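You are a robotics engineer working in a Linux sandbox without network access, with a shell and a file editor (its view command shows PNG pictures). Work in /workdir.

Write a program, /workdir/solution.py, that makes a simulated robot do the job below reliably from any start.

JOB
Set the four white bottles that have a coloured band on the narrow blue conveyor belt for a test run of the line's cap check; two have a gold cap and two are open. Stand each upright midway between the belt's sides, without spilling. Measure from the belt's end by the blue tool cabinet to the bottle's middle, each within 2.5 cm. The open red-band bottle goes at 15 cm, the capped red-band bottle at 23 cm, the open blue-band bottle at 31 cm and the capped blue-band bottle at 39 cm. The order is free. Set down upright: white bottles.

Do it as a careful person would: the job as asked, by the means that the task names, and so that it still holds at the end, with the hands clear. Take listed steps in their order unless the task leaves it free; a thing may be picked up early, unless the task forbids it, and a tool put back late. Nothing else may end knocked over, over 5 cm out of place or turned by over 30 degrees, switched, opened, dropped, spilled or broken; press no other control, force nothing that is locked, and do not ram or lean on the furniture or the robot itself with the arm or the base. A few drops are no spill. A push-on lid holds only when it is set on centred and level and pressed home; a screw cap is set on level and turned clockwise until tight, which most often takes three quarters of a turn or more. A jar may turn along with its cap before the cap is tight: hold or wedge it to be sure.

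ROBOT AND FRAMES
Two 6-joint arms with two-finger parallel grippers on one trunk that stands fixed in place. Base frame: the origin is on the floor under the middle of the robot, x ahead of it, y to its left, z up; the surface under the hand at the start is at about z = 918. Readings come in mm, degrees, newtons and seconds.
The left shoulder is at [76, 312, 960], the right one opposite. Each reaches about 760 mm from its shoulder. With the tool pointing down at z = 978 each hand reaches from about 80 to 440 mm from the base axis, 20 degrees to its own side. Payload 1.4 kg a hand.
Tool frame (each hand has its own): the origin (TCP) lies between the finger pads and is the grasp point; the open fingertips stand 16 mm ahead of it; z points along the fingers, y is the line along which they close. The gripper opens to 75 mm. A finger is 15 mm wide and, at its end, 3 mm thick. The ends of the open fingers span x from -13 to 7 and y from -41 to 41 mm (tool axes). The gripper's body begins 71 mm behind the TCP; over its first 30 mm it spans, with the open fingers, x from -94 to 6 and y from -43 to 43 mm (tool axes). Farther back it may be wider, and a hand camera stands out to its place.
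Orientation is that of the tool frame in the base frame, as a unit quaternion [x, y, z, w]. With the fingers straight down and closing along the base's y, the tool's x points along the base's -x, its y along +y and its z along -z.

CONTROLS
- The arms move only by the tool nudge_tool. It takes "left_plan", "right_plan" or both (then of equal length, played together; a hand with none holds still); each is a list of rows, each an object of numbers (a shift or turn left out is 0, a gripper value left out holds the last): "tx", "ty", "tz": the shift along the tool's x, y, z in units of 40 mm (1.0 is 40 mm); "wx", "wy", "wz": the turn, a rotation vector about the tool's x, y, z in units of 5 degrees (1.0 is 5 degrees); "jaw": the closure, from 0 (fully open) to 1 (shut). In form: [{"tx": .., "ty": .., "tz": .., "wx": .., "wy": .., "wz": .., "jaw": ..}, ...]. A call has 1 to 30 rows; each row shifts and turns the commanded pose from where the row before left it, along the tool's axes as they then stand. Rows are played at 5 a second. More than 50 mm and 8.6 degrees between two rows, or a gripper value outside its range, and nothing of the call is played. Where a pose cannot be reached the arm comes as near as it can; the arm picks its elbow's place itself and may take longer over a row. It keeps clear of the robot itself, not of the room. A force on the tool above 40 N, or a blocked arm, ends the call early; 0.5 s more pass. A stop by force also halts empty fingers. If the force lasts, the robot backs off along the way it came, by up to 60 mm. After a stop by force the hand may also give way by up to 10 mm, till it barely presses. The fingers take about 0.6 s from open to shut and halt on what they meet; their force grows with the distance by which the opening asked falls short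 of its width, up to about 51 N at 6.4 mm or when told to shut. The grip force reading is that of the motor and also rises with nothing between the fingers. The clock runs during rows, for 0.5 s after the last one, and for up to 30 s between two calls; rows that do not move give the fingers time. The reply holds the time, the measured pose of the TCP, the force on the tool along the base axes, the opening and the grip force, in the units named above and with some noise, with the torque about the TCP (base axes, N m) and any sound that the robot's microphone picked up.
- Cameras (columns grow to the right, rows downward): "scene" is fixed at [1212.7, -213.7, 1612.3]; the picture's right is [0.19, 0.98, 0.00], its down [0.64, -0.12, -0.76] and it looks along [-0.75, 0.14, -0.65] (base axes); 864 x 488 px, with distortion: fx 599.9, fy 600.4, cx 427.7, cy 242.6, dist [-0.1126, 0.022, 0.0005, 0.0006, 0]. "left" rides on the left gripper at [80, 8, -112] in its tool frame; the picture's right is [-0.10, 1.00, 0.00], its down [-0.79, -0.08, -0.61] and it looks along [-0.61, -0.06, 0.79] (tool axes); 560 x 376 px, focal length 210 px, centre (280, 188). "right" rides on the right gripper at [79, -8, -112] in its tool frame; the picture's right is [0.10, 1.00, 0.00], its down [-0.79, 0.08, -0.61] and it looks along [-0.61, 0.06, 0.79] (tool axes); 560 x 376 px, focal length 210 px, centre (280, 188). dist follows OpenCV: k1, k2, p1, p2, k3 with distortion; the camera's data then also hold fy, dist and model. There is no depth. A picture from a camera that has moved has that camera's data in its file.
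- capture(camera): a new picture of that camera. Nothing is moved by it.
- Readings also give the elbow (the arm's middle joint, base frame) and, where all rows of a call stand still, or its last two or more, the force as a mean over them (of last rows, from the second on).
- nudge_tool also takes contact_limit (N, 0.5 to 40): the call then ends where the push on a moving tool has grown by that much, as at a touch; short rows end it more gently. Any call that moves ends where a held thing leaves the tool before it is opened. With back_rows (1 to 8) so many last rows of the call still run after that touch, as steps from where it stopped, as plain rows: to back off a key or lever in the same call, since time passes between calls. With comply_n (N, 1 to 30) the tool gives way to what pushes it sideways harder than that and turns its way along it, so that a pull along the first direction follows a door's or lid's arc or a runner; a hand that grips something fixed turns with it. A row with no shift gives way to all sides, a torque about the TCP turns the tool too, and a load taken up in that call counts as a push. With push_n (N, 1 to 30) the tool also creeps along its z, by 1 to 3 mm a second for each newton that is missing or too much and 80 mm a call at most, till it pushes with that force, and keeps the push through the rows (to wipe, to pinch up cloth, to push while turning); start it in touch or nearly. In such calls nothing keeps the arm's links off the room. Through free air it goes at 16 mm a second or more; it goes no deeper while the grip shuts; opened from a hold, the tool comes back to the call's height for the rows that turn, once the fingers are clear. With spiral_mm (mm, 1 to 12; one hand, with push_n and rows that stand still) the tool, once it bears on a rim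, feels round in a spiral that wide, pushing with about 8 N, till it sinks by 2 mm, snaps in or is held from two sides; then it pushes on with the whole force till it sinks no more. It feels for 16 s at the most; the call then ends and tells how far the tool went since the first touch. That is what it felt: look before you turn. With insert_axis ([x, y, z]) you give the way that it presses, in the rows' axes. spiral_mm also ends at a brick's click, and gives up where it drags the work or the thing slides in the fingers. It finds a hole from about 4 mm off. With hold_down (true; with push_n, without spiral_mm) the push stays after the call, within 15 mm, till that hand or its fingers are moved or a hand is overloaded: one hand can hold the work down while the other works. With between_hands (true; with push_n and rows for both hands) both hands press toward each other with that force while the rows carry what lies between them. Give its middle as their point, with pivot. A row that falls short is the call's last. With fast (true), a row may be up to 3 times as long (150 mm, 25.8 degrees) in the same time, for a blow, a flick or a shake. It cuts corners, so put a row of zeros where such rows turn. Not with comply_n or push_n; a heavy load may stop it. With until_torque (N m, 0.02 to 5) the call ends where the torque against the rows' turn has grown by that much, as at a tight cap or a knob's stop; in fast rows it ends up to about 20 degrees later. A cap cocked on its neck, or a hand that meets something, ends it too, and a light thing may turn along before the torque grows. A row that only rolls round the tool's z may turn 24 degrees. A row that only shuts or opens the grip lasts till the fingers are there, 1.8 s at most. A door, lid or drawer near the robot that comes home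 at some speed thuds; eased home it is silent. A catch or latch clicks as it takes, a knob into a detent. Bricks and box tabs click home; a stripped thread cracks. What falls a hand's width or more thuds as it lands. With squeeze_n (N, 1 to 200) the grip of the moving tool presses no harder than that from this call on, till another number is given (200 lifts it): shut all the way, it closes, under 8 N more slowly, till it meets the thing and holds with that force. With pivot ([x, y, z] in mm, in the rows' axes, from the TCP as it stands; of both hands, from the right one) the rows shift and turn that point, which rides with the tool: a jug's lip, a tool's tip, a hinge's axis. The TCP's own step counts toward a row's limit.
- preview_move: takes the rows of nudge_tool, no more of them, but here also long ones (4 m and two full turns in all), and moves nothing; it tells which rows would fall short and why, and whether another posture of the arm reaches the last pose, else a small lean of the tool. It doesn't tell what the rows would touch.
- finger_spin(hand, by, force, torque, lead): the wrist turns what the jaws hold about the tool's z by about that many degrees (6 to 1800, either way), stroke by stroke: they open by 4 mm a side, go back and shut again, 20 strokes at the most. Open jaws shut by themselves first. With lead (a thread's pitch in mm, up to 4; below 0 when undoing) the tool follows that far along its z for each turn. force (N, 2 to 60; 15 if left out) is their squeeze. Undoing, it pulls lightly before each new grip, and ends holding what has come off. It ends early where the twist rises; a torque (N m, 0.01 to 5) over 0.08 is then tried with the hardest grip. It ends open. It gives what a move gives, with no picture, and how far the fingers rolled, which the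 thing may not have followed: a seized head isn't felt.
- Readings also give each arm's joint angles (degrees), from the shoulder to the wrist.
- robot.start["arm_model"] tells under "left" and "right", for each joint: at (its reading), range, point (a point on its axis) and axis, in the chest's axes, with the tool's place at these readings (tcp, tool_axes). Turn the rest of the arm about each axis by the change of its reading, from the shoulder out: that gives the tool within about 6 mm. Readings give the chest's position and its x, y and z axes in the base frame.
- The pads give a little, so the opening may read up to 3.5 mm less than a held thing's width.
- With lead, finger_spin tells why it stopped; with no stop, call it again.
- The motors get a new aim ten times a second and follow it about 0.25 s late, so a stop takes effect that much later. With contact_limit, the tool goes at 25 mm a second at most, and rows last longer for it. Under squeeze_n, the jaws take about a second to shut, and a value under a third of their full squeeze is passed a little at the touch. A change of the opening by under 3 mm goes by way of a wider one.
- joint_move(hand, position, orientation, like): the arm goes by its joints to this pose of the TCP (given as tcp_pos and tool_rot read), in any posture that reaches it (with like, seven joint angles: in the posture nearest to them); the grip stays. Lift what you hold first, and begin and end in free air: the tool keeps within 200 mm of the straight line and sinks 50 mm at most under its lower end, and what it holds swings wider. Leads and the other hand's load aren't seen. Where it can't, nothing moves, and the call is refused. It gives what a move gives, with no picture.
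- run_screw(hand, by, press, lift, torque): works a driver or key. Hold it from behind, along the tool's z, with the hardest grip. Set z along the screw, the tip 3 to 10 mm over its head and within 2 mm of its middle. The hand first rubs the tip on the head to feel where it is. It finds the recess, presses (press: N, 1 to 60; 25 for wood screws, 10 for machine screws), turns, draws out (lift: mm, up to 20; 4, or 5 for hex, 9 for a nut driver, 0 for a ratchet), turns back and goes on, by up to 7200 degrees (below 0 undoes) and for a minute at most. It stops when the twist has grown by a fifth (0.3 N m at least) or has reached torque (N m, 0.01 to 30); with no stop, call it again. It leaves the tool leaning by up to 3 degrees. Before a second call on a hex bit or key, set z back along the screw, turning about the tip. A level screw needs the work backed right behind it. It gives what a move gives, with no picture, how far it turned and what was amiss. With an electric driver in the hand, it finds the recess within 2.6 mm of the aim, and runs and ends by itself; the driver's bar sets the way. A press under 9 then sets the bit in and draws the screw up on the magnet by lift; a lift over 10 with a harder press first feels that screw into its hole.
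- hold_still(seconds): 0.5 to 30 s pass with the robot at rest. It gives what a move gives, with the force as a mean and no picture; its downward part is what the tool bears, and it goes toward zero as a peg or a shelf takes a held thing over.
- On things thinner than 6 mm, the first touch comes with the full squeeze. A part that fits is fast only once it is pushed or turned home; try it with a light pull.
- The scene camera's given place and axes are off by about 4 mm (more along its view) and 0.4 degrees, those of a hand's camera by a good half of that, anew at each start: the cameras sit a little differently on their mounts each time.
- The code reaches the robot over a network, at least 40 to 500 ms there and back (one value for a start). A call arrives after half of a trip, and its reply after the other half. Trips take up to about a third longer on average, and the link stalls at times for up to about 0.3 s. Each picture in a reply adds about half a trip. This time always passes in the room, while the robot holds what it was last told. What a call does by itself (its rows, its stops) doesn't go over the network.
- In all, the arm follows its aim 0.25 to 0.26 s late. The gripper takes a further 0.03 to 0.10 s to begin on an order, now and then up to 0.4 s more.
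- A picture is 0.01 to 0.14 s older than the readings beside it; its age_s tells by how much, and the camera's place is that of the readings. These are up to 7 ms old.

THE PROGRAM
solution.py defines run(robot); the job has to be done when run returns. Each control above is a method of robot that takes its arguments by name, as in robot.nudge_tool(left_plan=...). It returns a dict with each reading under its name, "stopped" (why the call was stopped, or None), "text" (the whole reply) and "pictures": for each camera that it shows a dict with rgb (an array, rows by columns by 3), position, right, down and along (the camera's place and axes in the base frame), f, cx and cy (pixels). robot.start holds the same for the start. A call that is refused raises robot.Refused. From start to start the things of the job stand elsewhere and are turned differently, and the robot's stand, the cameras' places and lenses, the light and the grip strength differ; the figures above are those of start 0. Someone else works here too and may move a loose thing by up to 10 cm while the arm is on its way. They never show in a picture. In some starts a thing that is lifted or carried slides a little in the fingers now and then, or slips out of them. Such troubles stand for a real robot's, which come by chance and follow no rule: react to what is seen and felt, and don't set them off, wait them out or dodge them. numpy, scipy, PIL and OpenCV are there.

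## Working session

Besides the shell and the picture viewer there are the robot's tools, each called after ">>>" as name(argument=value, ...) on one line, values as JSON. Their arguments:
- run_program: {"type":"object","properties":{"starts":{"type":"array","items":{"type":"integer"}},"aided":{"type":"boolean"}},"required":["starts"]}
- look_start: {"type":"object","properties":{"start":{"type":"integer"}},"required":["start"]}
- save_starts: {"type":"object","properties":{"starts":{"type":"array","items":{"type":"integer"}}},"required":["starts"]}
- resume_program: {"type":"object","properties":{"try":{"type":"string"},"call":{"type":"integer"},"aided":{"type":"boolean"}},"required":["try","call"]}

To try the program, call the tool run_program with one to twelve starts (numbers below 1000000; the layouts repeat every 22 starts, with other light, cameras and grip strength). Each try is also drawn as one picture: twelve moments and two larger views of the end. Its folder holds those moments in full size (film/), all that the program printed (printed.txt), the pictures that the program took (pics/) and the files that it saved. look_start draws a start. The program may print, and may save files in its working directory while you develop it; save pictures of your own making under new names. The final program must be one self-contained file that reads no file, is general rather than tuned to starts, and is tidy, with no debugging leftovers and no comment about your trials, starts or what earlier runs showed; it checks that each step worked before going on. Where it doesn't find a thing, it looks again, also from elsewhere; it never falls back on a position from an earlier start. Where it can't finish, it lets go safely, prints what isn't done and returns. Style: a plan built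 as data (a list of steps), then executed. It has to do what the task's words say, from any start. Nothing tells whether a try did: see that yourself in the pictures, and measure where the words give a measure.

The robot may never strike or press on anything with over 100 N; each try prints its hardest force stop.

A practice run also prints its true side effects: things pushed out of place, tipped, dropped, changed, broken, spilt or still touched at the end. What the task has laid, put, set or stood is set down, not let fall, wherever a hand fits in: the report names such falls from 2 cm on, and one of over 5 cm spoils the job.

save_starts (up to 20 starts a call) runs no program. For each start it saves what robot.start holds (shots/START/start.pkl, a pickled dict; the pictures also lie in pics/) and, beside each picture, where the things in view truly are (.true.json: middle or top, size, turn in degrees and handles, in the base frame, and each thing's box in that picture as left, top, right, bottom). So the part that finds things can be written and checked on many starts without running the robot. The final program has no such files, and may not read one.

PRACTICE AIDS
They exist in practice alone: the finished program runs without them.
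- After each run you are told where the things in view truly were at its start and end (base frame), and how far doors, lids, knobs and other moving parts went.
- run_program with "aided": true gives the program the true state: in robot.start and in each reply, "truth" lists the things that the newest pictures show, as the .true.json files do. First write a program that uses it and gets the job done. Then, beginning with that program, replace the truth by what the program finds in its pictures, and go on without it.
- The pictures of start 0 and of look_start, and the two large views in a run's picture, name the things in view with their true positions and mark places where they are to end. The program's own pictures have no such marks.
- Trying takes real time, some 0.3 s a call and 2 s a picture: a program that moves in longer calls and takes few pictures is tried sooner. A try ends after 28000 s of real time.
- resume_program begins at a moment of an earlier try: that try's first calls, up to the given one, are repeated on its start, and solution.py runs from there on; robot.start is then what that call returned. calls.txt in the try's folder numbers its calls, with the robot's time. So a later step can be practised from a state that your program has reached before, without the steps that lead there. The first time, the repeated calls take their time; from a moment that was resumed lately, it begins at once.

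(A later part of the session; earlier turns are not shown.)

```bash
cd /workdir; cat dev/src/a_head.py dev/src/b_vision.py
```

```text
"""Stand the four banded bottles on the conveyor belt for a test run of the cap check.

The belt and the bottles are found in the scene picture and in the hand's pictures. A plan, a
list of steps, is made from what was seen and then executed. Every step checks its own result;
when a check fails, the robot looks again and makes a new plan for what is left.

Lengths are in mm and angles in degrees. The belt's frame has its origin under the axis of the
end roller: u runs along the belt, away from the cabinet, v across it, towards the robot.
"""
import functools
import itertools
from collections import namedtuple

import cv2
import numpy as np
from scipy import ndimage
from scipy.spatial.transform import Rotation

# ---------------------------------------------------------------- the job and its things

Kind = namedtuple("Kind", "colour capped")
GOALS = {Kind("red", False): 150.0, Kind("red", True): 230.0,
         Kind("blue", False): 310.0, Kind("blue", True): 390.0}

UP = np.array([0.0, 0.0, 1.0])
TABLE_Z, BELT_Z = 918.0, 920.0
BELT_HALF_WIDTH, ROLLER_RADIUS = 28.0, 20.0

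BODY_RADIUS, NECK_RADIUS, CAP_RADIUS = 17.5, 11.3, 14.0
LABEL, BAND = (7.0, 67.6), (24.2, 38.2)     # lower and upper edge, above the bottle's foot
SHOULDER_HEIGHT, BOTTLE_HEIGHT = 76.0, 96.0


def name_of(kind):
    return f"{'capped' if kind.capped else 'open'} {kind.colour}-band bottle"


def unit(vectors):
    return vectors / np.maximum(np.linalg.norm(vectors, axis=-1, keepdims=True), 1e-9)


def level_direction(yaw):
    yaw = np.radians(yaw)
    return np.stack([np.cos(yaw), np.sin(yaw), np.zeros_like(yaw)], -1)


def bearing(vectors):
    return np.degrees(np.arctan2(vectors[..., 1], vectors[..., 0]))


def turn(rotation_vector):
    return Rotation.from_rotvec(rotation_vector, degrees=True).as_matrix()


def turn_of(matrix):
    return Rotation.from_matrix(matrix).as_rotvec(degrees=True)


def grid(*axes):
    return np.stack(np.meshgrid(*axes, indexing="ij"), -1).reshape(-1, len(axes)).astype(float)


class Belt:
    """The belt's frame; heights stay those of the base frame."""

    def __init__(self, end, yaw):
        self.end, self.yaw = np.array([end[0], end[1], 0.0]), yaw
        self.axes = np.array([level_direction(yaw), level_direction(yaw - 90.0), UP])

    def to_base(self, points):
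        return self.end + np.asarray(points, float) @ self.axes

    def from_base(self, points):
        return (np.asarray(points, float) - self.end) @ self.axes.T

    def shifted(self, along=0.0, across=0.0):
        return Belt(self.to_base([along, across, 0.0]), self.yaw)


# ---------------------------------------------------------------- pictures

class View:
    """A picture with its camera, and colour measures that don't depend on the light."""

    def __init__(self, picture):
        self.rgb = np.asarray(picture["rgb"], np.uint8)
        self.position = np.array(picture["position"], float)
        self.axes = np.array([picture["right"], picture["down"], picture["along"]], float)
        self.focal = np.array([picture["f"], picture.get("fy", picture["f"])], float)
        self.centre = np.array([picture["cx"], picture["cy"]], float) - 0.5
        self.distortion = picture.get("dist")
        rgb = self.rgb.astype(np.float32)
        plain = rgb[(rgb.min(-1) > 40) & (rgb.max(-1) < 245)]
        if len(plain) > 1000:                                   # most of the room is grey
            rgb /= np.median(plain / plain.mean(-1, keepdims=True), axis=0)
        r, g, b = np.moveaxis(rgb, -1, 0)
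        self.white, self.bright = rgb.min(-1), rgb.max(-1)
        self.tint = {"red": (r - np.maximum(g, b)) / (self.bright + 20),
                     "blue": (b - r) / (self.bright + 20)}
        self.belt = np.maximum(np.minimum(b - r, 2.2 * (g - r)), 0)
        self.belt_mask = ((self.belt > 0.25 * self.bright + 8) & (self.bright > 70)
                          & (g - r > 0.5 * (b - r))).astype(np.float32)

    def project(self, points):
        """Pixels of base-frame points; NaN for those that the lens cannot show."""
        local = (points - self.position) @ self.axes.T
        xy = local[..., :2] / np.where(local[..., 2:] > 5, local[..., 2:], np.nan)
        if self.distortion is not None:
            k1, k2, p1, p2, k3 = self.distortion
            x, y = xy[..., 0], xy[..., 1]
            r2 = x * x + y * y
            gain = np.where(r2 < 2, 1 + r2 * (k1 + r2 * (k2 + r2 * k3)), np.nan)
            xy = np.stack([x * gain + 2 * p1 * x * y + p2 * (r2 + 2 * x * x),
                           y * gain + p1 * (r2 + 2 * y * y) + 2 * p2 * x * y], -1)
        return xy * self.focal + self.centre

    def rays(self, pixels):
        """Base-frame directions in which these pixels look."""
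        xy = (pixels - self.centre) / self.focal
        if self.distortion is not None:
            xy = cv2.undistortPoints(xy.reshape(-1, 1, 2), np.eye(3), np.array(self.distortion)).reshape(xy.shape)
        return np.concatenate([xy, np.ones_like(xy[..., :1])], -1) @ self.axes

    @staticmethod
    def sample(channel, pixels):
        """Values of a channel at these pixels; NaN outside the picture."""
        pixels = np.nan_to_num(pixels, nan=-9.0)
        return ndimage.map_coordinates(channel, [pixels[..., 1], pixels[..., 0]], order=1, cval=np.nan)

    def rotate(self, rotation, pivot):
        self.axes = self.axes @ rotation.T
        self.position = pivot + rotation @ (self.position - pivot)


def mean_seen(values, default=0.0):
    """Mean over the last axis of what lies inside the picture."""
    count = np.isfinite(values).sum(-1)
    return np.where(count > 0, np.nansum(values, -1) / np.maximum(count, 1), default)


def room_rotation(view, belt_yaw, spread, hidden=None):
    """The small turn that lines up the picture's straight edges with the room's three axes.

    It is looked for within some three times `spread` degrees. Edges inside the outline of
    the points `hidden`, a hand's own, are left out.
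    """
    found = cv2.createLineSegmentDetector().detect(cv2.cvtColor(view.rgb, cv2.COLOR_RGB2GRAY))[0]
    if found is None:
        return np.eye(3)
    ends = found.reshape(-1, 2, 2).astype(float)
    length = np.linalg.norm(ends[:, 0] - ends[:, 1], axis=1)
    keep = length > 14
    if hidden is not None:
        outline = view.project(hidden)
        outline = cv2.convexHull(outline[np.isfinite(outline).all(1)].astype(np.float32))
        keep &= [cv2.pointPolygonTest(outline, tuple(middle), True) < -4 for middle in ends.mean(1)]
    rays, length = view.rays(ends[keep]), length[keep]
    normals = unit(np.cross(rays[:, 0], rays[:, 1]))
    room = Belt(np.zeros(3), belt_yaw).axes
    steps = np.arange(-np.floor(3 * spread), 3 * spread + 0.1, 1.0)
    guesses = grid(steps, steps, steps)
    misfit = np.abs(room @ turn(guesses) @ normals.T).min(1)
    support = np.exp(-(misfit / 0.015) ** 2) @ length - 25 * (guesses ** 2).sum(1) / spread ** 2
    rotation = turn(guesses[support.argmax()])
    for scale in (0.02, 0.015, 0.01, 0.01, 0.008, 0.008):
        turned = normals @ rotation.T
        axis = room[np.abs(turned @ room.T).argmin(1)]
        residual = (turned * axis).sum(1)
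        slope = np.radians(np.cross(turned, axis))
        weight = np.minimum(length, 100) ** 2 / (1 + (residual / scale) ** 2) ** 2 / 0.3 ** 2
        normal_matrix = slope.T @ (slope * weight[:, None]) + np.eye(3) / spread ** 2
        gradient = slope.T @ (weight * residual) + turn_of(rotation) / spread ** 2
        rotation = turn(-np.linalg.solve(normal_matrix, gradient)) @ rotation
    return rotation


def find_edges(view, channel, points, tangents, falling, reach, signed=True):
    """Where `channel` drops most steeply across an expected edge, towards `falling`.

    Gives the edge's normals in the picture, the offsets along them and the contrast found.
    """
    pixels = view.project(points)
    normals = unit(view.project(points + tangents) - pixels)[:, ::-1] * [1, -1]
    normals *= np.sign(((view.project(points + falling) - pixels) * normals).sum(1))[:, None]
    offsets = np.arange(-reach - 2.0, reach + 2.1, 0.5)
    profiles = view.sample(channel, pixels[:, None] + offsets[:, None] * normals[:, None])
    drop = np.nan_to_num(profiles[:, :-4] - profiles[:, 4:])
    drop = np.where(np.reshape(signed, (-1, 1)), drop, np.abs(drop))
    offsets = offsets[2:-2]
    best = (drop * np.exp(-0.5 * (offsets / (1.5 * reach)) ** 2))[:, 2:-2].argmax(1) + 2
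    before, peak, after = (drop[np.arange(len(drop)), best + k] for k in (-2, 0, 2))
    shift = np.clip(0.5 * (after - before) / np.maximum(2 * peak - before - after, 1e-6), -1, 1)
    return np.nan_to_num(normals), offsets[best] + shift, np.maximum(peak, 0)


def robust_step(slopes, offsets, weights, state, spread, scale):
    """Least-squares change of `state` that outliers don't pull on; `spread` is its prior."""
    step, prior = np.zeros(len(state)), 1 / np.square(spread)
    for width in (3 * scale, 2 * scale, scale, scale):
        trust = weights / (1 + ((offsets - slopes @ step) / width) ** 2) ** 2
        normal_matrix = slopes.T @ (slopes * trust[:, None]) + np.diag(prior)
        step = np.linalg.solve(normal_matrix, slopes.T @ (trust * offsets) - prior * state)
    return step, offsets - slopes @ step, np.sqrt(np.diag(np.linalg.inv(normal_matrix)))


def pixel_slopes(view, points, normals, motions):
    """How far each edge point moves along its normal for each of these small motions."""
    pixels = view.project(points)
    return np.nan_to_num(np.stack([((view.project(points + 0.1 * motion) - pixels) * normals).sum(1) / 0.1
                                   for motion in motions], 1))


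# ---------------------------------------------------------------- bottles in a picture

Sighting = namedtuple("Sighting", "colour gold foot axis quality height_doubt")
LEAST_TINT = {"red": 0.03, "blue": 0.22}                        # light in the shade is bluish


def on_bottle(view, feet, axes, spots):
    """Points (height, radius, angle from the side that faces the camera) on bottles."""
    feet, axes = np.broadcast_arrays(np.atleast_2d(feet), np.atleast_2d(axes))
    side = unit(np.cross(axes, view.position - feet))
    front = np.cross(side, axes)
    height, radius, angle = spots[:, 0], spots[:, 1], np.radians(spots[:, 2])
    local = np.stack([radius * np.cos(angle), radius * np.sin(angle), height], 1)
    return feet[:, None] + local @ np.stack([front, side, axes], 1)


def band_scores(view, colour, feet, axes):
    """How much the picture looks like a bottle with a band of this colour at each of these poses."""
    def pixels(heights, radius, angles):
        return view.project(on_bottle(view, feet, axes, grid(heights, [radius], angles)))

    def tint(where):
        return mean_seen(view.sample(view.tint[colour], where))

    def darker_than_paper(where):
        return np.clip((1 - mean_seen(view.sample(view.white, where), 255) / (paper + 1)) / 0.35, 0, 1)

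    band = pixels([BAND[0] + 2.5, BAND[1] - 2.5], BODY_RADIUS, [-52, -24, 0, 24, 52])
    upper = pixels([BAND[1] + 4, LABEL[1] - 5], BODY_RADIUS, [-45, 0, 45])
    lower = pixels([BAND[0] - 5], BODY_RADIUS, [-45, 0, 45])
    beside = pixels([np.mean(BAND)], BODY_RADIUS + 5, [-90, 90])
    glass = pixels([LABEL[1] + 5], BODY_RADIUS - 1.5, [-35, 0, 35])
    paper = mean_seen(view.sample(view.white, upper))
    contrast = tint(band) - 0.5 * tint(upper) - 0.35 * tint(lower) - 0.15 * tint(beside)
    return contrast * darker_than_paper(band) * darker_than_paper(glass) * np.isfinite(band).all((1, 2))


def gold_share(view, foot, axis):
    """From 0 for a dark open neck to 1 for a bright cap."""
    def median(channel, spots):
        values = view.sample(channel, view.project(on_bottle(view, foot, axis, spots)))
        return np.median(values[np.isfinite(values)]) if np.isfinite(values).any() else np.nan

    top = median(view.white, grid([85, 88, 91], [NECK_RADIUS], [-40, -20, 0, 20, 40]))
    paper = median(view.white, grid([44, 54, 63], [BODY_RADIUS], [-40, -20, 0, 20, 40]))
    return float(np.nan_to_num(np.clip((top / (paper + 1) - 0.28) / 0.2, 0, 1), nan=0.5))


def bottle_edges(view, foot, axis, capped):
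    """The edges of label and band and the bottle's outline, as find_edges takes them."""
    distance = np.linalg.norm(np.cross(axis, view.position - foot))
    rings = grid(LABEL + BAND, [BODY_RADIUS], np.linspace(-62, 62, 15))
    darker_above = np.isin(rings[:, 0], (LABEL[1], BAND[0]))
    top_radius = CAP_RADIUS if capped else NECK_RADIUS
    outline = np.vstack([grid([11, 16, 21, 27, 30, 33, 36, 43, 49, 55, 61], [BODY_RADIUS], [-1, 1]),
                         grid([84, 87, 90], [top_radius], [-1, 1])])
    outline[:, 2] *= np.degrees(np.arccos(np.minimum(outline[:, 1] / distance, 1)))
    dark_inside = ((outline[:, 0] > BAND[0]) & (outline[:, 0] < BAND[1])) | (outline[:, 1] == NECK_RADIUS)
    spots = np.vstack([rings, outline])
    tangent = np.vstack([np.tile([0, 0, 3.0], (len(rings), 1)), np.tile([1.0, 0, 0], (len(outline), 1))])
    falling = np.vstack([np.outer(np.where(darker_above, 1, -1), [1.0, 0, 0]),
                         np.tile([0, -1.0, 0], (len(outline), 1))])
    points, along, across = (on_bottle(view, foot, axis, spots + d)[0] for d in (0, tangent, falling))
    return points, along - points, across - points, np.r_[np.ones(len(rings), bool), dark_inside], len(rings)


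def fit_bottle(view, colour, foot, axis, level, height_spread, tilt_spread):
    """Refine a bottle's pose on its edges. Its foot is expected at `level`, give or take the spread."""
    first_middle, first_axis = np.r_[foot[:2], level] + 40 * axis, axis
    sideways = unit(np.cross(axis, view.position - foot))
    tilt_axes = np.array([sideways, np.cross(sideways, axis)])
    spread = np.array([30, 30, height_spread, tilt_spread, tilt_spread, 0.3])
    state = np.array([0, 0, foot[2] - level, 0, 0, 0])          # shift, tilt, glare of the white
    pixels_per_mm = view.focal[0] / np.linalg.norm(first_middle - view.position)
    for reach_mm in (4.0, 3.0, 2.0, 1.5, 1.5):
        capped = gold_share(view, foot, axis) > 0.5
        points, tangents, falling, signed, on_rings = bottle_edges(view, foot, axis, capped)
        reach = max(1.5, round(2 * reach_mm * pixels_per_mm) / 2)
        normals, offsets, contrast = find_edges(view, view.white, points, tangents, falling, reach, signed)
        strength = np.clip(contrast / (0.6 * np.percentile(contrast, 75) + 5), 0, 1) ** 2
        arms = points - (first_middle + state[:3])
        motions = list(np.eye(3)) + [np.radians(np.cross(about, arms)) for about in tilt_axes]
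        slopes = np.column_stack([pixel_slopes(view, points, normals, motions), signed])
        step, residuals, doubt = robust_step(slopes, offsets - state[5] * signed, strength / 0.5 ** 2,
                                             state, spread, reach / 3)
        state += step
        axis = turn(state[3:5] @ tilt_axes) @ first_axis
        foot = first_middle + state[:3] - 40 * axis
    agreeing = (np.abs(residuals) < 0.6 + 0.2 * pixels_per_mm) & (strength > 0.2)
    return Sighting(colour, gold_share(view, foot, axis), foot, axis, agreeing[:on_rings].mean(), doubt[2])


def find_bottles(view, feet, axes=UP, height_spread=0.1, tilt_spread=0.01):
    """The banded bottles that the picture shows at any of these poses, the clearest first."""
    lifts = np.array([0.0, -height_spread, height_spread] if height_spread > 1 else [0.0])
    levels = np.tile(feet[:, 2], len(lifts))
    axes = np.tile(np.broadcast_to(axes, feet.shape), (len(lifts), 1))
    feet = np.vstack([feet + lift * UP for lift in lifts])
    middles = on_bottle(view, feet, axes, np.array([[np.mean(BAND), BODY_RADIUS, 0]]))[:, 0]
    sightings = []
    for colour, tint in view.tint.items():
        nearby = np.flatnonzero(view.sample(cv2.dilate(tint, np.ones((7, 7))), view.project(middles))
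                                > LEAST_TINT[colour])
        if not len(nearby):
            continue
        scores = band_scores(view, colour, feet[nearby], axes[nearby])
        rays = unit(middles[nearby] - view.position)
        for _ in range(5):
            best = scores.argmax()
            if scores[best] < 0.13:
                break
            index = nearby[best]
            sighting = fit_bottle(view, colour, feet[index], axes[index], levels[index], height_spread, tilt_spread)
            if sighting.quality > 0.4:
                sightings.append(sighting)
            off_ray = np.linalg.norm(np.cross(middles[index] - view.position, rays), axis=1)
            scores[off_ray < 15] = 0
    distinct = []
    for sighting in sorted(sightings, key=lambda s: -s.quality):
        if all(np.linalg.norm(sighting.foot - other.foot) > 25 for other in distinct):
            distinct.append(sighting)
    return distinct


# ---------------------------------------------------------------- the belt in a picture

BELT_FLANK = 1.5                # how much of its thickness the belt shows on the side that faces a camera


def find_belt_line(view):
    """The strip of belt colour as wide as the belt, as a frame whose end is not yet known."""
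    floor = grid(np.arange(100, 1200, 4), np.arange(-1100, 1100, 4), [BELT_Z])
    blue = floor[view.sample(view.belt_mask, view.project(floor)) > 0.5]
    strip = np.r_[np.full(7, -1.0), np.ones(14), np.full(7, -1.0)]
    best_count, best = 700, None                                # 700 cells are 20 cm of belt
    for yaw in np.arange(-175.0, -5.0, 0.5):
        counts, borders = np.histogram(blue @ level_direction(yaw + 90), np.arange(200, 1200, 4))
        response = np.convolve(counts, strip, "same")
        if response.max() > best_count:
            best_count = response.max()
            best = Belt(borders[response.argmax()] * level_direction(yaw + 90), yaw)
    return best


def fit_belt(view, belt, along, yaw_spread=0.01):
    """The frame that fits the belt's two sides at the places `along`; None if too little of them is seen."""
    spots = grid(along, [-BELT_HALF_WIDTH, BELT_HALF_WIDTH], [BELT_Z])
    facing = spots[:, 1] * (belt.from_base(view.position)[1] - spots[:, 1]) > 0
    spots[facing, 2] -= BELT_FLANK
    state, middle = np.zeros(3), np.mean(along)                 # across, yaw, glare
    spread = np.array([20.0, yaw_spread, 0.3])
    motions = [belt.axes[1], np.radians(middle - spots[:, :1]) * belt.axes[1]]
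    outward = np.sign(spots[:, 1:2]) * belt.axes[1]
    for reach in (16.0, 6.0, 3.0, 2.5):
        points = belt.to_base(spots) + state[0] * motions[0] + state[1] * motions[1]
        normals, offsets, contrast = find_edges(view, view.belt, points, belt.axes[0], outward, reach)
        strength = np.clip(contrast / (0.6 * np.percentile(contrast, 90) + 10), 0, 1) ** 2
        slopes = np.column_stack([pixel_slopes(view, points, normals, motions), np.ones(len(points))])
        step, residuals, _ = robust_step(slopes, offsets - state[2], strength / 0.5 ** 2, state, spread, reach / 4)
        state += step
    if ((np.abs(residuals) < 1.0) & (strength > 0.25)).sum() < 14:
        return None
    return Belt(belt.to_base([0.0, state[0] + np.radians(state[1]) * middle, 0.0]), belt.yaw + state[1])


def find_belt_end(view, belt):
    """How far along this frame the end roller lies, and whether the picture really shows that end."""
    along = np.arange(-1200.0, 1200.0, 1.0)
    lanes = view.project(belt.to_base(grid(along, np.linspace(-20, 20, 9), [BELT_Z]))).reshape(len(along), -1, 2)
    blue = np.nan_to_num(view.sample(view.belt_mask, lanes)) > 0.5
    covered = ndimage.binary_opening(blue.sum(1) >= 3, np.ones(8))
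    if not covered.any():
        return 0.0, False
    pieces = ndimage.label(ndimage.binary_closing(covered, np.ones(160)) | covered)[0]
    first = np.flatnonzero(pieces == np.bincount(pieces[covered]).argmax())[0]
    camera = belt.from_base(view.position)
    slope = min(np.arctan2(camera[2] - BELT_Z, camera[0] - along[first]), 1.3)  # the ray grazes the roller
    shown = np.isfinite(view.sample(view.belt, lanes[max(first - 5, 0)])).all()
    return along[first] + ROLLER_RADIUS * np.tan(slope / 2), shown


def belt_in(view):
    """The belt's frame as this picture alone shows it, or None, and whether it shows the belt's end."""
    line = find_belt_line(view)
    fit = line and fit_belt(view, line.shifted(find_belt_end(view, line)[0]), np.arange(0, 900, 8), yaw_spread=1)
    if not fit:
        return None, False
    along, shown = find_belt_end(view, fit)
    return fit.shifted(along), shown
```

```bash
cd /workdir; cat dev/src/c_plan.py dev/src/d_hand.py
```

```text
# ---------------------------------------------------------------- the arm and its surroundings

# A stance is the row [x, y, z, yaw, pitch]: the TCP, and the way the fingers point while they
# close along a level line. Pitch counts downwards.
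Pose = namedtuple("Pose", "position rotation")

UPPER_ARM, FOREARM, FOREARM_BEND = 264.0, 252.2, 13.76
SHOULDER_OFFSET, WRIST_LENGTH = 20.0, 74.0
WRIST_IN_TOOL = np.array([-44.0, 0.0, -166.2])
LONGEST_STRETCH = 513.0         # from shoulder to wrist, a little short of a straight arm
FULL_GAP, NARROW_GAP = 75.0, 56.0

# The conveyor station's fixed parts in the belt's frame: u from, u to, v from, v to, top.
FIXTURES = {"table": (-130, 2500, -600, 395, 914), "end stop": (-48, -28, -48, 48, 952),
            "end rail": (-110, -70, -110, 395, 935), "photo sensor": (66, 94, 32, 74, 970),
            "control panel": (12, 483, -270, -68, 976), "counter": (148, 268, -135, -78, 1017),
            "panel switches": (30, 460, -250, -100, 1015), "gate": (412, 502, 46, 70, 964),
            "gate handle": (440, 456, 50, 66, 1046), "lamp base": (528, 732, 138, 362, 940),
            "lamp switch": (544, 580, 162, 198, 966), "lamp": (528, 732, 308, 362, 1134),
            "cap tester": (790, 1000, 70, 340, 1100)}


def tool_rotation(yaw, pitch):
    pitch = np.radians(pitch)[..., None]
    along = np.cos(pitch) * level_direction(yaw) - np.sin(pitch) * UP
    closing = level_direction(yaw + 90.0)
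    return np.stack([np.cross(closing, along), closing, along], -1)


def pose_of(stance):
    return Pose(stance[..., :3], tool_rotation(stance[..., 3], stance[..., 4]))


def stance_of(pose):
    yaw = bearing(np.cross(pose.rotation[:, 1], UP))
    along = pose.rotation[:, 2]
    return np.r_[pose.position, yaw, np.degrees(np.arctan2(-along[2], along @ level_direction(yaw)))]


def backed_off(stance, back, up):
    moved = np.array(stance, float)
    moved[..., :3] += np.asarray(up)[..., None] * UP - back * level_direction(moved[..., 3])
    return moved


def hand_spheres(gap):
    """Fingers, gripper and camera as rows of x, y, z, radius in the tool frame."""
    fingers = [(x, side * (gap / 2 + thickness - 3), z, 4)
               for side in (-1, 1)
               for z, thickness, xs in ((13, 4, (3, -9)), (-8, 8, (3, -18)), (-28, 14, (3, -16, -35)),
                                        (-48, 20, (3, -24, -50)), (-68, 24, (3, -22, -46, -70)))
               for x in xs]
    body = [(x, y, -88, 21) for x in (-14, -44, -74) for y in (-30, 0, 30)]
    camera = [(x, 0, -123, 13) for x in (5, 25, 45, 65)] + [(86, y, -120, 14) for y in (-8, 8)]
    return np.array(fingers + body + camera + [(-44, 0, -125, 34), (-44, 0, -160, 36), (-105, 0, -166, 38)], float)


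def bottle_spheres(foot, axis):
    rim = unit(np.cross(axis, level_direction(np.arange(15.0, 360.0, 60.0))))
    return np.array([np.r_[foot + 5 * axis + 13 * out, 5] for out in rim]
                    + [np.r_[foot + height * axis, BODY_RADIUS] for height in (20, 40, 60, 80)])


class Arm:
    """Reach and link positions of one arm, for tool poses as its motors read them."""

    def __init__(self, start, side):
        self.base = np.array(start["arm_model"][side]["point"][0]) * [1, 1, 0] + start["chest position"]

    def azimuth(self, points):
        return bearing(points[..., :3] - self.base)

    def solve(self, pose):
        """The stretch from shoulder to wrist, the least room left in a joint, and the links' spheres."""
        along = pose.rotation[..., 2]
        centre = pose.position + pose.rotation @ WRIST_IN_TOOL
        out = unit((centre - self.base) * [1, 1, 0])
        pointing = unit((along * out).sum(-1, keepdims=True) * out + along * UP)
        wrist, shoulder = centre - WRIST_LENGTH * pointing, self.base + SHOULDER_OFFSET * out
        stretch = np.linalg.norm(wrist - shoulder, axis=-1)
        span = np.clip(stretch, 20, UPPER_ARM + FOREARM)
        upper = (np.arctan2((wrist - shoulder)[..., 2], ((wrist - shoulder) * out).sum(-1))
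                 + np.arccos(np.minimum((UPPER_ARM ** 2 + span ** 2 - FOREARM ** 2) / (2 * UPPER_ARM * span), 1)))
        elbow = shoulder + UPPER_ARM * (np.cos(upper)[..., None] * out + np.sin(upper)[..., None] * UP)

        def elevation(vectors):
            return np.degrees(np.arctan2(vectors[..., 2], (vectors * out).sum(-1)))

        def angle(a, b):
            return np.degrees(np.arccos(np.clip((a * b).sum(-1), -1, 1)))

        forearm = elevation(wrist - elbow) - FOREARM_BEND
        room = np.min([178 - np.degrees(upper), 175 - np.degrees(upper) + forearm,
                       88 - np.abs(forearm - elevation(pointing)), 88 - angle(along, pointing),
                       118 - angle(pose.rotation[..., 0], np.cross(np.cross(UP, out), pointing)),
                       90 - np.abs(bearing(out)), np.linalg.norm((centre - self.base)[..., :2], axis=-1) - 50], axis=0)
        bracket = elbow + 55 * (np.cos(np.radians(forearm))[..., None] * UP - np.sin(np.radians(forearm))[..., None] * out)
        points = ([shoulder + share * (elbow - shoulder) for share in np.linspace(0.5, 1, 5)]
                  + [bracket + share * (wrist - bracket) for share in np.linspace(0.1, 1, 6)] + [(wrist + centre) / 2])
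        radii = np.broadcast_to(np.array([32] * 4 + [42] + [32] * 5 + [40, 38])[:, None], stretch.shape + (12, 1))
        return stretch, room, np.concatenate([np.stack(points, -2), radii], -1)


def placed_spheres(spheres, pose):
    centres = pose.position[..., None, :] + spheres[:, :3] @ np.swapaxes(pose.rotation, -1, -2)
    return np.concatenate([centres, np.broadcast_to(spheres[:, 3:], centres.shape[:-1] + (1,))], -1)


class Space:
    """What the working arm has to keep clear of: the station and the rest of the robot.

    The hand truly stands `offset` short of its reading, and is turned from it by `twist`.
    """

    def __init__(self, belt, arm, offset, twist, other_arm_spheres):
        self.belt, self.arm, self.offset, self.twist = belt, arm, offset, twist
        self.other_arm_spheres = other_arm_spheres
        self.fixtures = [((u0 + u1) / 2, (v0 + v1) / 2, (u1 - u0) / 2, (v1 - v0) / 2, 0, top)
                         for u0, u1, v0, v1, top in FIXTURES.values()]
        self.fixtures += [self.column(np.zeros(3), 45, 2000), self.column(arm.base, 55, arm.base[2] + 35)]

    def column(self, position, radius, top):
        return (*self.belt.from_base(position)[:2], 0, 0, radius, top)

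    def reach(self, stances):
        position, rotation = pose_of(stances)
        stretch, room, spheres = self.arm.solve(Pose(position + self.offset, rotation @ self.twist.T))
        return stretch, room, spheres - np.r_[self.offset, 0]

    def reachable(self, stances, allowed_stretch=0.0, allowed_room=np.inf):
        stretch, room, _ = self.reach(stances)
        return (stretch < max(LONGEST_STRETCH, allowed_stretch)) & (room > min(2, allowed_room))

    def clearances(self, stances, carried, bottle_feet, sag=0.0):
        """For each stance, the distance to all that is fixed, and then to each of these bottles."""
        spheres = np.concatenate([placed_spheres(carried, pose_of(stances)), self.reach(stances)[2]], -2)
        u, v, z = np.moveaxis(self.belt.from_base(spheres[..., :3]).astype(np.float32), -1, 0)
        radii = spheres[..., 3].astype(np.float32)

        def distance(shape):
            middle_u, middle_v, half_u, half_v, rounding, top = map(np.float32, shape)
            beside = np.hypot(np.maximum(np.abs(u - middle_u) - half_u, 0),
                              np.maximum(np.abs(v - middle_v) - half_v, 0)) - rounding
            return (np.hypot(np.maximum(beside, 0), np.maximum(z - top - np.float32(sag), 0)) - radii).min(-1)

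        fixed = [distance(shape) for shape in self.fixtures]
        for *centre, radius in self.other_arm_spheres:
            if np.linalg.norm(stances[..., :3] - centre, axis=-1).min(initial=np.inf) < 300:
                fixed.append((np.linalg.norm(spheres[..., :3] - centre, axis=-1) - radii - radius).min(-1))
        bottles = [distance(self.column(foot, BODY_RADIUS, foot[2] + BOTTLE_HEIGHT)) for foot in bottle_feet]
        return np.stack([np.min(fixed, axis=0)] + bottles, -1)


# ---------------------------------------------------------------- planning

Move = namedtuple("Move", "kind grip pick place spot")  # spot: where it goes, in the belt's frame
Grip = namedtuple("Grip", "height depth steepest cost")  # depth: how far the TCP passes the bottle's axis

# The camera hangs under the hand, so the flat hand of a long reach has to take a bottle high up.
GRIPS = (Grip(50, 3, 55, 0), Grip(59, 2, 55, 12), Grip(85, 0, 28, 60), Grip(85, -5, 18, 75),
         Grip(86, -9, 13, 130))
PITCHES = np.arange(10.0, 56.0, 2.5)
PICK_YAWS, PLACE_YAWS = np.arange(-70.0, 71.0, 10.0), np.arange(-30.0, 31.0, 6.0)
STAND_OFF, LIFT, HOVER = 45.0, 35.0, 15.0
LEAST_CLEARANCE, AMPLE_CLEARANCE, SAG = 9.0, 32.0, 10.0
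# The goals count from where the belt's flat top ends, but the belt reaches 2 cm farther round its
# roller. The first aim suits both measures; the others, given with their cost, save reach.
AIMS = ((-2.0, 0.0), (4.0, 45.0), (11.0, 90.0))


def crowding_cost(clearance):
    return np.where(clearance < LEAST_CLEARANCE, np.inf, np.maximum(AMPLE_CLEARANCE - clearance, 0) ** 2 / 3)


def holding_stance(feet, grip, yaw, pitch):
    """The stance that holds a bottle standing at `feet` with this grip."""
    position = feet + grip.height * UP + grip.depth * level_direction(yaw)
    return np.concatenate([position, np.stack(np.broadcast_arrays(yaw, pitch), -1)], -1)


def stand_off(stance):
    """Behind a standing bottle, as high above it as still lets the camera see its label."""
    pitch = np.radians(stance[..., 4])
    camera_height = stance[..., 2] - TABLE_Z + 112 * np.sin(pitch) - 80 * np.cos(pitch)
    in_view = (STAND_OFF + 110) * np.tan(pitch) + LABEL[0] - camera_height
    return backed_off(stance, STAND_OFF, np.clip(in_view, 20, 45))


def sight_clearances(stances, bottle_feet):
    """How far each bottle keeps from the line on which the hand's camera sees what is between the fingers."""
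    behind = -level_direction(stances[..., None, 3])
    to_bottles = (np.array(bottle_feet) - stances[..., None, :3]) * [1, 1, 0]
    back = np.clip((to_bottles * behind).sum(-1, keepdims=True), 40, 180)
    return np.linalg.norm(to_bottles - back * behind, axis=-1) - BODY_RADIUS - 5


def hand_options(space, feet, extra_costs, yaws, lift, bottle_feet):
    """Ways to hold a bottle that stands at one of `feet`, indexed by grip, pitch and choice.

    Gives their stances, their costs, and their clearances on the way in and out.
    """
    pitch, index, yaw = grid(PITCHES, np.arange(len(feet)), yaws).reshape(len(PITCHES), -1, 3).transpose(2, 0, 1)
    feet, extra_costs = np.asarray(feet)[index.astype(int)], np.asarray(extra_costs)[index.astype(int)]
    stances = np.array([holding_stance(feet, grip, space.arm.azimuth(feet) + yaw, pitch) for grip in GRIPS])
    way = np.array([stances + share * (stand_off(stances) - stances) for share in (0, 0.33, 0.67, 1)])
    usable = space.reachable(way).all(0) & space.reachable(backed_off(stances, 0, lift))
    usable &= np.array([pitch <= grip.steepest for grip in GRIPS])
    clearances = np.zeros(stances.shape[:-1] + (1 + len(bottle_feet),))
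    clearances[usable] = space.clearances(way[:, usable], hand_spheres(NARROW_GAP), bottle_feet).min(0)
    clearances[..., 1:] = np.minimum(clearances[..., 1:], sight_clearances(stances, bottle_feet))
    strain = np.maximum(space.reach(stances)[0] - 492, 0) ** 2 / 10
    return stances, np.where(usable, extra_costs + strain + (yaw / 12) ** 2, np.inf), clearances


def best_move(kind, picks, places, present, belt):
    """The cheapest way to take a bottle and set it down among the obstacles numbered `present`."""
    costs = [cost + crowding_cost(clearances[..., present].min(-1)) for _, cost, clearances in (picks, places)]
    total = costs[0].min(-1) + costs[1].min(-1) + np.add.outer([g.cost for g in GRIPS], np.abs(PITCHES - 42) / 2)
    chosen = np.unravel_index(total.argmin(), total.shape)
    pick, place = (options[0][chosen][cost[chosen].argmin()] for options, cost in zip((picks, places), costs))
    grip = GRIPS[chosen[0]]
    return total[chosen], Move(kind, grip, pick, place, belt.from_base(backed_off(place, grip.depth, -grip.height)[:3]))


def possible_ways(arm, start, goal, rises):
    """Ways from one stance to another as five corners each: up, across with a swerve, down."""
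    span = goal - start
    sideways = unit(np.cross(UP, span[:3]))
    ways = []
    for rise, swerve, share, pull, (early, late) in itertools.product(
            rises, (0, -35, 35, -75, 75, -125, 125), (0.25, 0.6), (0, 1),
            ((0, 1), (0, 0.3), (0.7, 1))):
        corners = np.array([start, start, start + share * span, goal, goal])
        corners[1:4, 2] = np.maximum(corners[1:4, 2], min(start[2], goal[2]) + rise)
        corners[2, :3] += swerve * sideways
        corners[1:4, 3:] = start[3:] + np.outer([early, early + share * (late - early), late], span[3:])
        for end, corner in ((start, corners[1]), (goal, corners[3])):   # the arm reaches less far higher up
            corner[:3] -= pull * (corner[2] - end[2]) * level_direction(arm.azimuth(end))
        ways.append(corners)
    return np.unique(ways, axis=0)


def plan_path(space, start, goal, carried, bottle_feet, height_cost=0.0, rises=(0, 20, 45, 75, 105, 140)):
    """The cost and the corners of the best clear way from one stance to another, or infinity and None."""
    ways = possible_ways(space.arm, start, goal, rises)
    legs = np.diff(ways, axis=1)
    lengths = np.linalg.norm(legs * [1, 1, 1, 2, 2], axis=-1)
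    effort = lengths.sum(1) + height_cost * (ways[..., 2].max(1) - min(start[2], goal[2]))
    least = np.minimum(space.clearances(np.array([start, goal]), carried, bottle_feet, SAG).min(0) - 1,
                       LEAST_CLEARANCE)
    stretch, room, _ = space.reach(np.array([start, goal]))
    best_cost, best = np.inf, None
    for batch in np.array_split(np.argsort(effort), len(ways) // 30 + 1):
        if effort[batch[0]] >= best_cost:
            break
        stances = ways[batch, :-1, None] + np.linspace(1 / 14, 1, 14)[:, None] * legs[batch, :, None]
        clearances = space.clearances(stances, carried, bottle_feet, SAG)
        usable = (clearances >= least).all(-1) & space.reachable(stances, stretch.max() + 1, room[0] - 1)
        crowding = (np.maximum(AMPLE_CLEARANCE - clearances, 0) ** 2).sum(-1).mean(-1) * lengths[batch] / 100
        costs = np.where(usable.all((1, 2)), effort[batch] + crowding.sum(1), np.inf)
        if costs.min() < best_cost:
            best_cost, best = costs.min(), ways[batch[costs.argmin()]]
    return best_cost, best


def low_carry_cost(space, move, foot, bottle_feet):
    """What the detours and narrows cost if the bottle is carried just above the table."""
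    position, rotation = pose_of(move.pick)
    carried = np.vstack([hand_spheres(2 * BODY_RADIUS), bottle_spheres((foot - position) @ rotation, UP @ rotation)])
    start, goal = backed_off(move.pick, 0, LIFT), backed_off(move.place, 0, HOVER)
    cost, _ = plan_path(space, start, goal, carried, bottle_feet, rises=(LIFT - HOVER,))
    return min(cost - np.linalg.norm((goal - start)[:3]), 1000) / 4


def plan_moves(space, feet, waiting):
    """The order and the grips for the waiting bottles: as many as can be moved, with the most room."""
    goals = {kind: [space.belt.to_base([GOALS[kind] + aim, 0, BELT_Z]) for aim, _ in AIMS] for kind in waiting}
    obstacles = list(feet.values()) + [goals[kind][0] for kind in waiting]
    options = {kind: (hand_options(space, [feet[kind]], [0], PICK_YAWS, LIFT, obstacles),
                      hand_options(space, goals[kind], [cost for _, cost in AIMS], PLACE_YAWS, 0, obstacles))
               for kind in waiting}

    @functools.cache
    def best_plan(moved):
        """The number of bottles left over, the cost and the moves, once these bottles are on the belt."""
        plans = [(len(waiting) - len(moved), 0.0, [])]
        for kind in (kind for kind in waiting if kind not in moved):
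            present = [len(feet) + waiting.index(other) if other in moved else index
                       for index, other in enumerate(feet) if other != kind]
            cost, move = best_move(kind, *options[kind], [0] + [1 + index for index in present], space.belt)
            if np.isfinite(cost):
                cost += low_carry_cost(space, move, feet[kind], [obstacles[index] for index in present])
                left_over, later_cost, later_moves = best_plan(moved | {kind})
                plans.append((left_over, cost + later_cost, [move] + later_moves))
        return min(plans, key=lambda plan: plan[:2])

    return best_plan(frozenset())[2]


# ---------------------------------------------------------------- moving the hand

class Setback(Exception):
    """A step didn't work out, so the robot has to look again and plan anew."""


BRISK, CAREFUL, SLOW = 26.0, 14.0, 6.0                  # the most that one row shifts the hand
ROW_KEYS = ("tx", "ty", "tz", "wx", "wy", "wz")
REST = [{"tx": 0.0}]


class Hand:
    """One arm. Its pose is the motors' reading, corrected by what its camera shows of the room."""

    def __init__(self, robot, side):
        self.robot, self.side, self.reply = robot, side, robot.start
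        self.arm = Arm(robot.start, side)
        self.twist, self.twist_spread = np.eye(3), 3.0
        self.offset, self.offset_spread = np.zeros(3), 20.0
        self.command = self.reading

    @property
    def reading(self):
        return Pose(np.array(self.reply[f"{self.side}_tcp_pos"], float),
                    Rotation.from_quat(self.reply[f"{self.side}_tool_rot"]).as_matrix())

    @property
    def pose(self):
        return Pose(self.reading.position - self.offset, self.reading.rotation @ self.twist)

    @property
    def stance(self):
        return stance_of(self.pose)

    @property
    def gap(self):
        return self.reply[f"{self.side}_finger_gap"]

    def spheres(self):
        """The hand and the arm as they stand now."""
        return np.vstack([placed_spheres(hand_spheres(self.gap), self.pose), self.arm.solve(self.reading)[2]])

    def play(self, rows, **options):
        self.reply = self.robot.nudge_tool(**{f"{self.side}_plan": rows}, **options)
        if self.reply["stopped"] or any("out of reach" in name for name in self.reply):
            self.command = self.reading                 # the robot goes on from where it has got to
        if self.reply["stopped"]:
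            raise Setback(f"the move was stopped ({self.reply['stopped']})")

    def drive(self, command, pace):
        """Take the commanded pose to a new one, starting and ending gently."""
        shift = command.position - self.command.position
        rotation = turn_of(self.command.rotation.T @ command.rotation)
        count = np.clip(np.ceil(1.5 * max(np.linalg.norm(shift), 5 * np.linalg.norm(rotation)) / pace), 2, 28)
        shares = (1 - np.cos(np.linspace(0, np.pi, int(count) + 1))) / 2
        rows = []
        for done, share in zip(shares, np.diff(shares)):
            local_shift = shift @ self.command.rotation @ turn(done * rotation)
            rows.append(dict(zip(ROW_KEYS, (share * np.r_[local_shift / 40, rotation / 5]).tolist())))
        self.command = command
        self.play(rows + REST * 2)

    def move(self, stance, pace):
        """Go straight to a stance, allowing for the way the soft arm now trails its command."""
        goal, now = pose_of(stance), self.pose
        position = self.command.position + goal.position - now.position
        rotation = goal.rotation @ now.rotation.T @ self.command.rotation
        beyond_reach = max(self.arm.solve(Pose(position, rotation))[0] - LONGEST_STRETCH - 2, 0)
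        self.drive(Pose(position - beyond_reach * level_direction(self.arm.azimuth(position)), rotation), pace)
        if np.linalg.norm(self.reading.position - self.command.position) > 55:
            self.command = self.reading
            raise Setback("the arm doesn't follow its command")

    def shift(self, offset, pace):
        self.drive(Pose(self.command.position + offset, self.command.rotation), pace)

    def rise(self, height, steepest):
        """Go straight up; the wrist can't keep the fingers steep as it does."""
        x, y, _, yaw, pitch = self.stance
        self.move(np.array([x, y, height, yaw, min(pitch, steepest)]), CAREFUL)

    def settle(self, stance, tolerance):
        """Correct the command until the readings show the hand in this stance."""
        for _ in range(5):
            error = self.stance - stance
            if np.hypot(*error[:2]) < tolerance and abs(error[2]) < 2 * tolerance and np.abs(error[3:]).max() < 1.5:
                return
            self.move(stance, SLOW)

    def open_to(self, gap):
        self.play([{"jaw": 1 - gap / FULL_GAP}] + REST * 3)

    def shut(self):
        self.play([{"jaw": 1.0}] + REST * 3, squeeze_n=30)

    def view(self, belt_yaw):
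        """A new picture of the hand's camera; the room's straight edges tell how the hand truly points."""
        view = View(self.robot.capture(camera=self.side)["pictures"][self.side])
        position, rotation = self.reading
        view.rotate(rotation @ self.twist @ rotation.T, position)
        view.position -= self.offset
        own_points = placed_spheres(hand_spheres(self.gap + 8), self.pose)[:, :3]
        correction = room_rotation(view, belt_yaw, self.twist_spread, own_points)
        view.rotate(correction, self.pose.position)
        self.twist, self.twist_spread = rotation.T @ correction @ rotation @ self.twist, 1.0
        return view

    def correct(self, error, view=None):
        """Things whose places are known appear shifted by `error` from this hand."""
        self.offset = self.offset + error
        if view:
            view.position -= error

    def locate(self, errors, doubts, view):
        """Correct the hand's place by the shifts, each as sure as `doubts` says, of several known things."""
        error = np.zeros(3)
        for width in np.array([4.0, 2.5, 1.5]) * self.offset_spread:    # a thing that was moved drops out
            trust = 1 / (1 + (np.linalg.norm((errors - error)[:, :2], axis=1, keepdims=True) / width) ** 4)
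            weights = trust / doubts ** 2
            error = (weights * errors).sum(0) / (weights.sum(0) + 1 / (self.offset_spread * np.array([1, 1, 0.3])) ** 2)
        self.correct(error, view)
        self.offset_spread = 6.0
        return error
```

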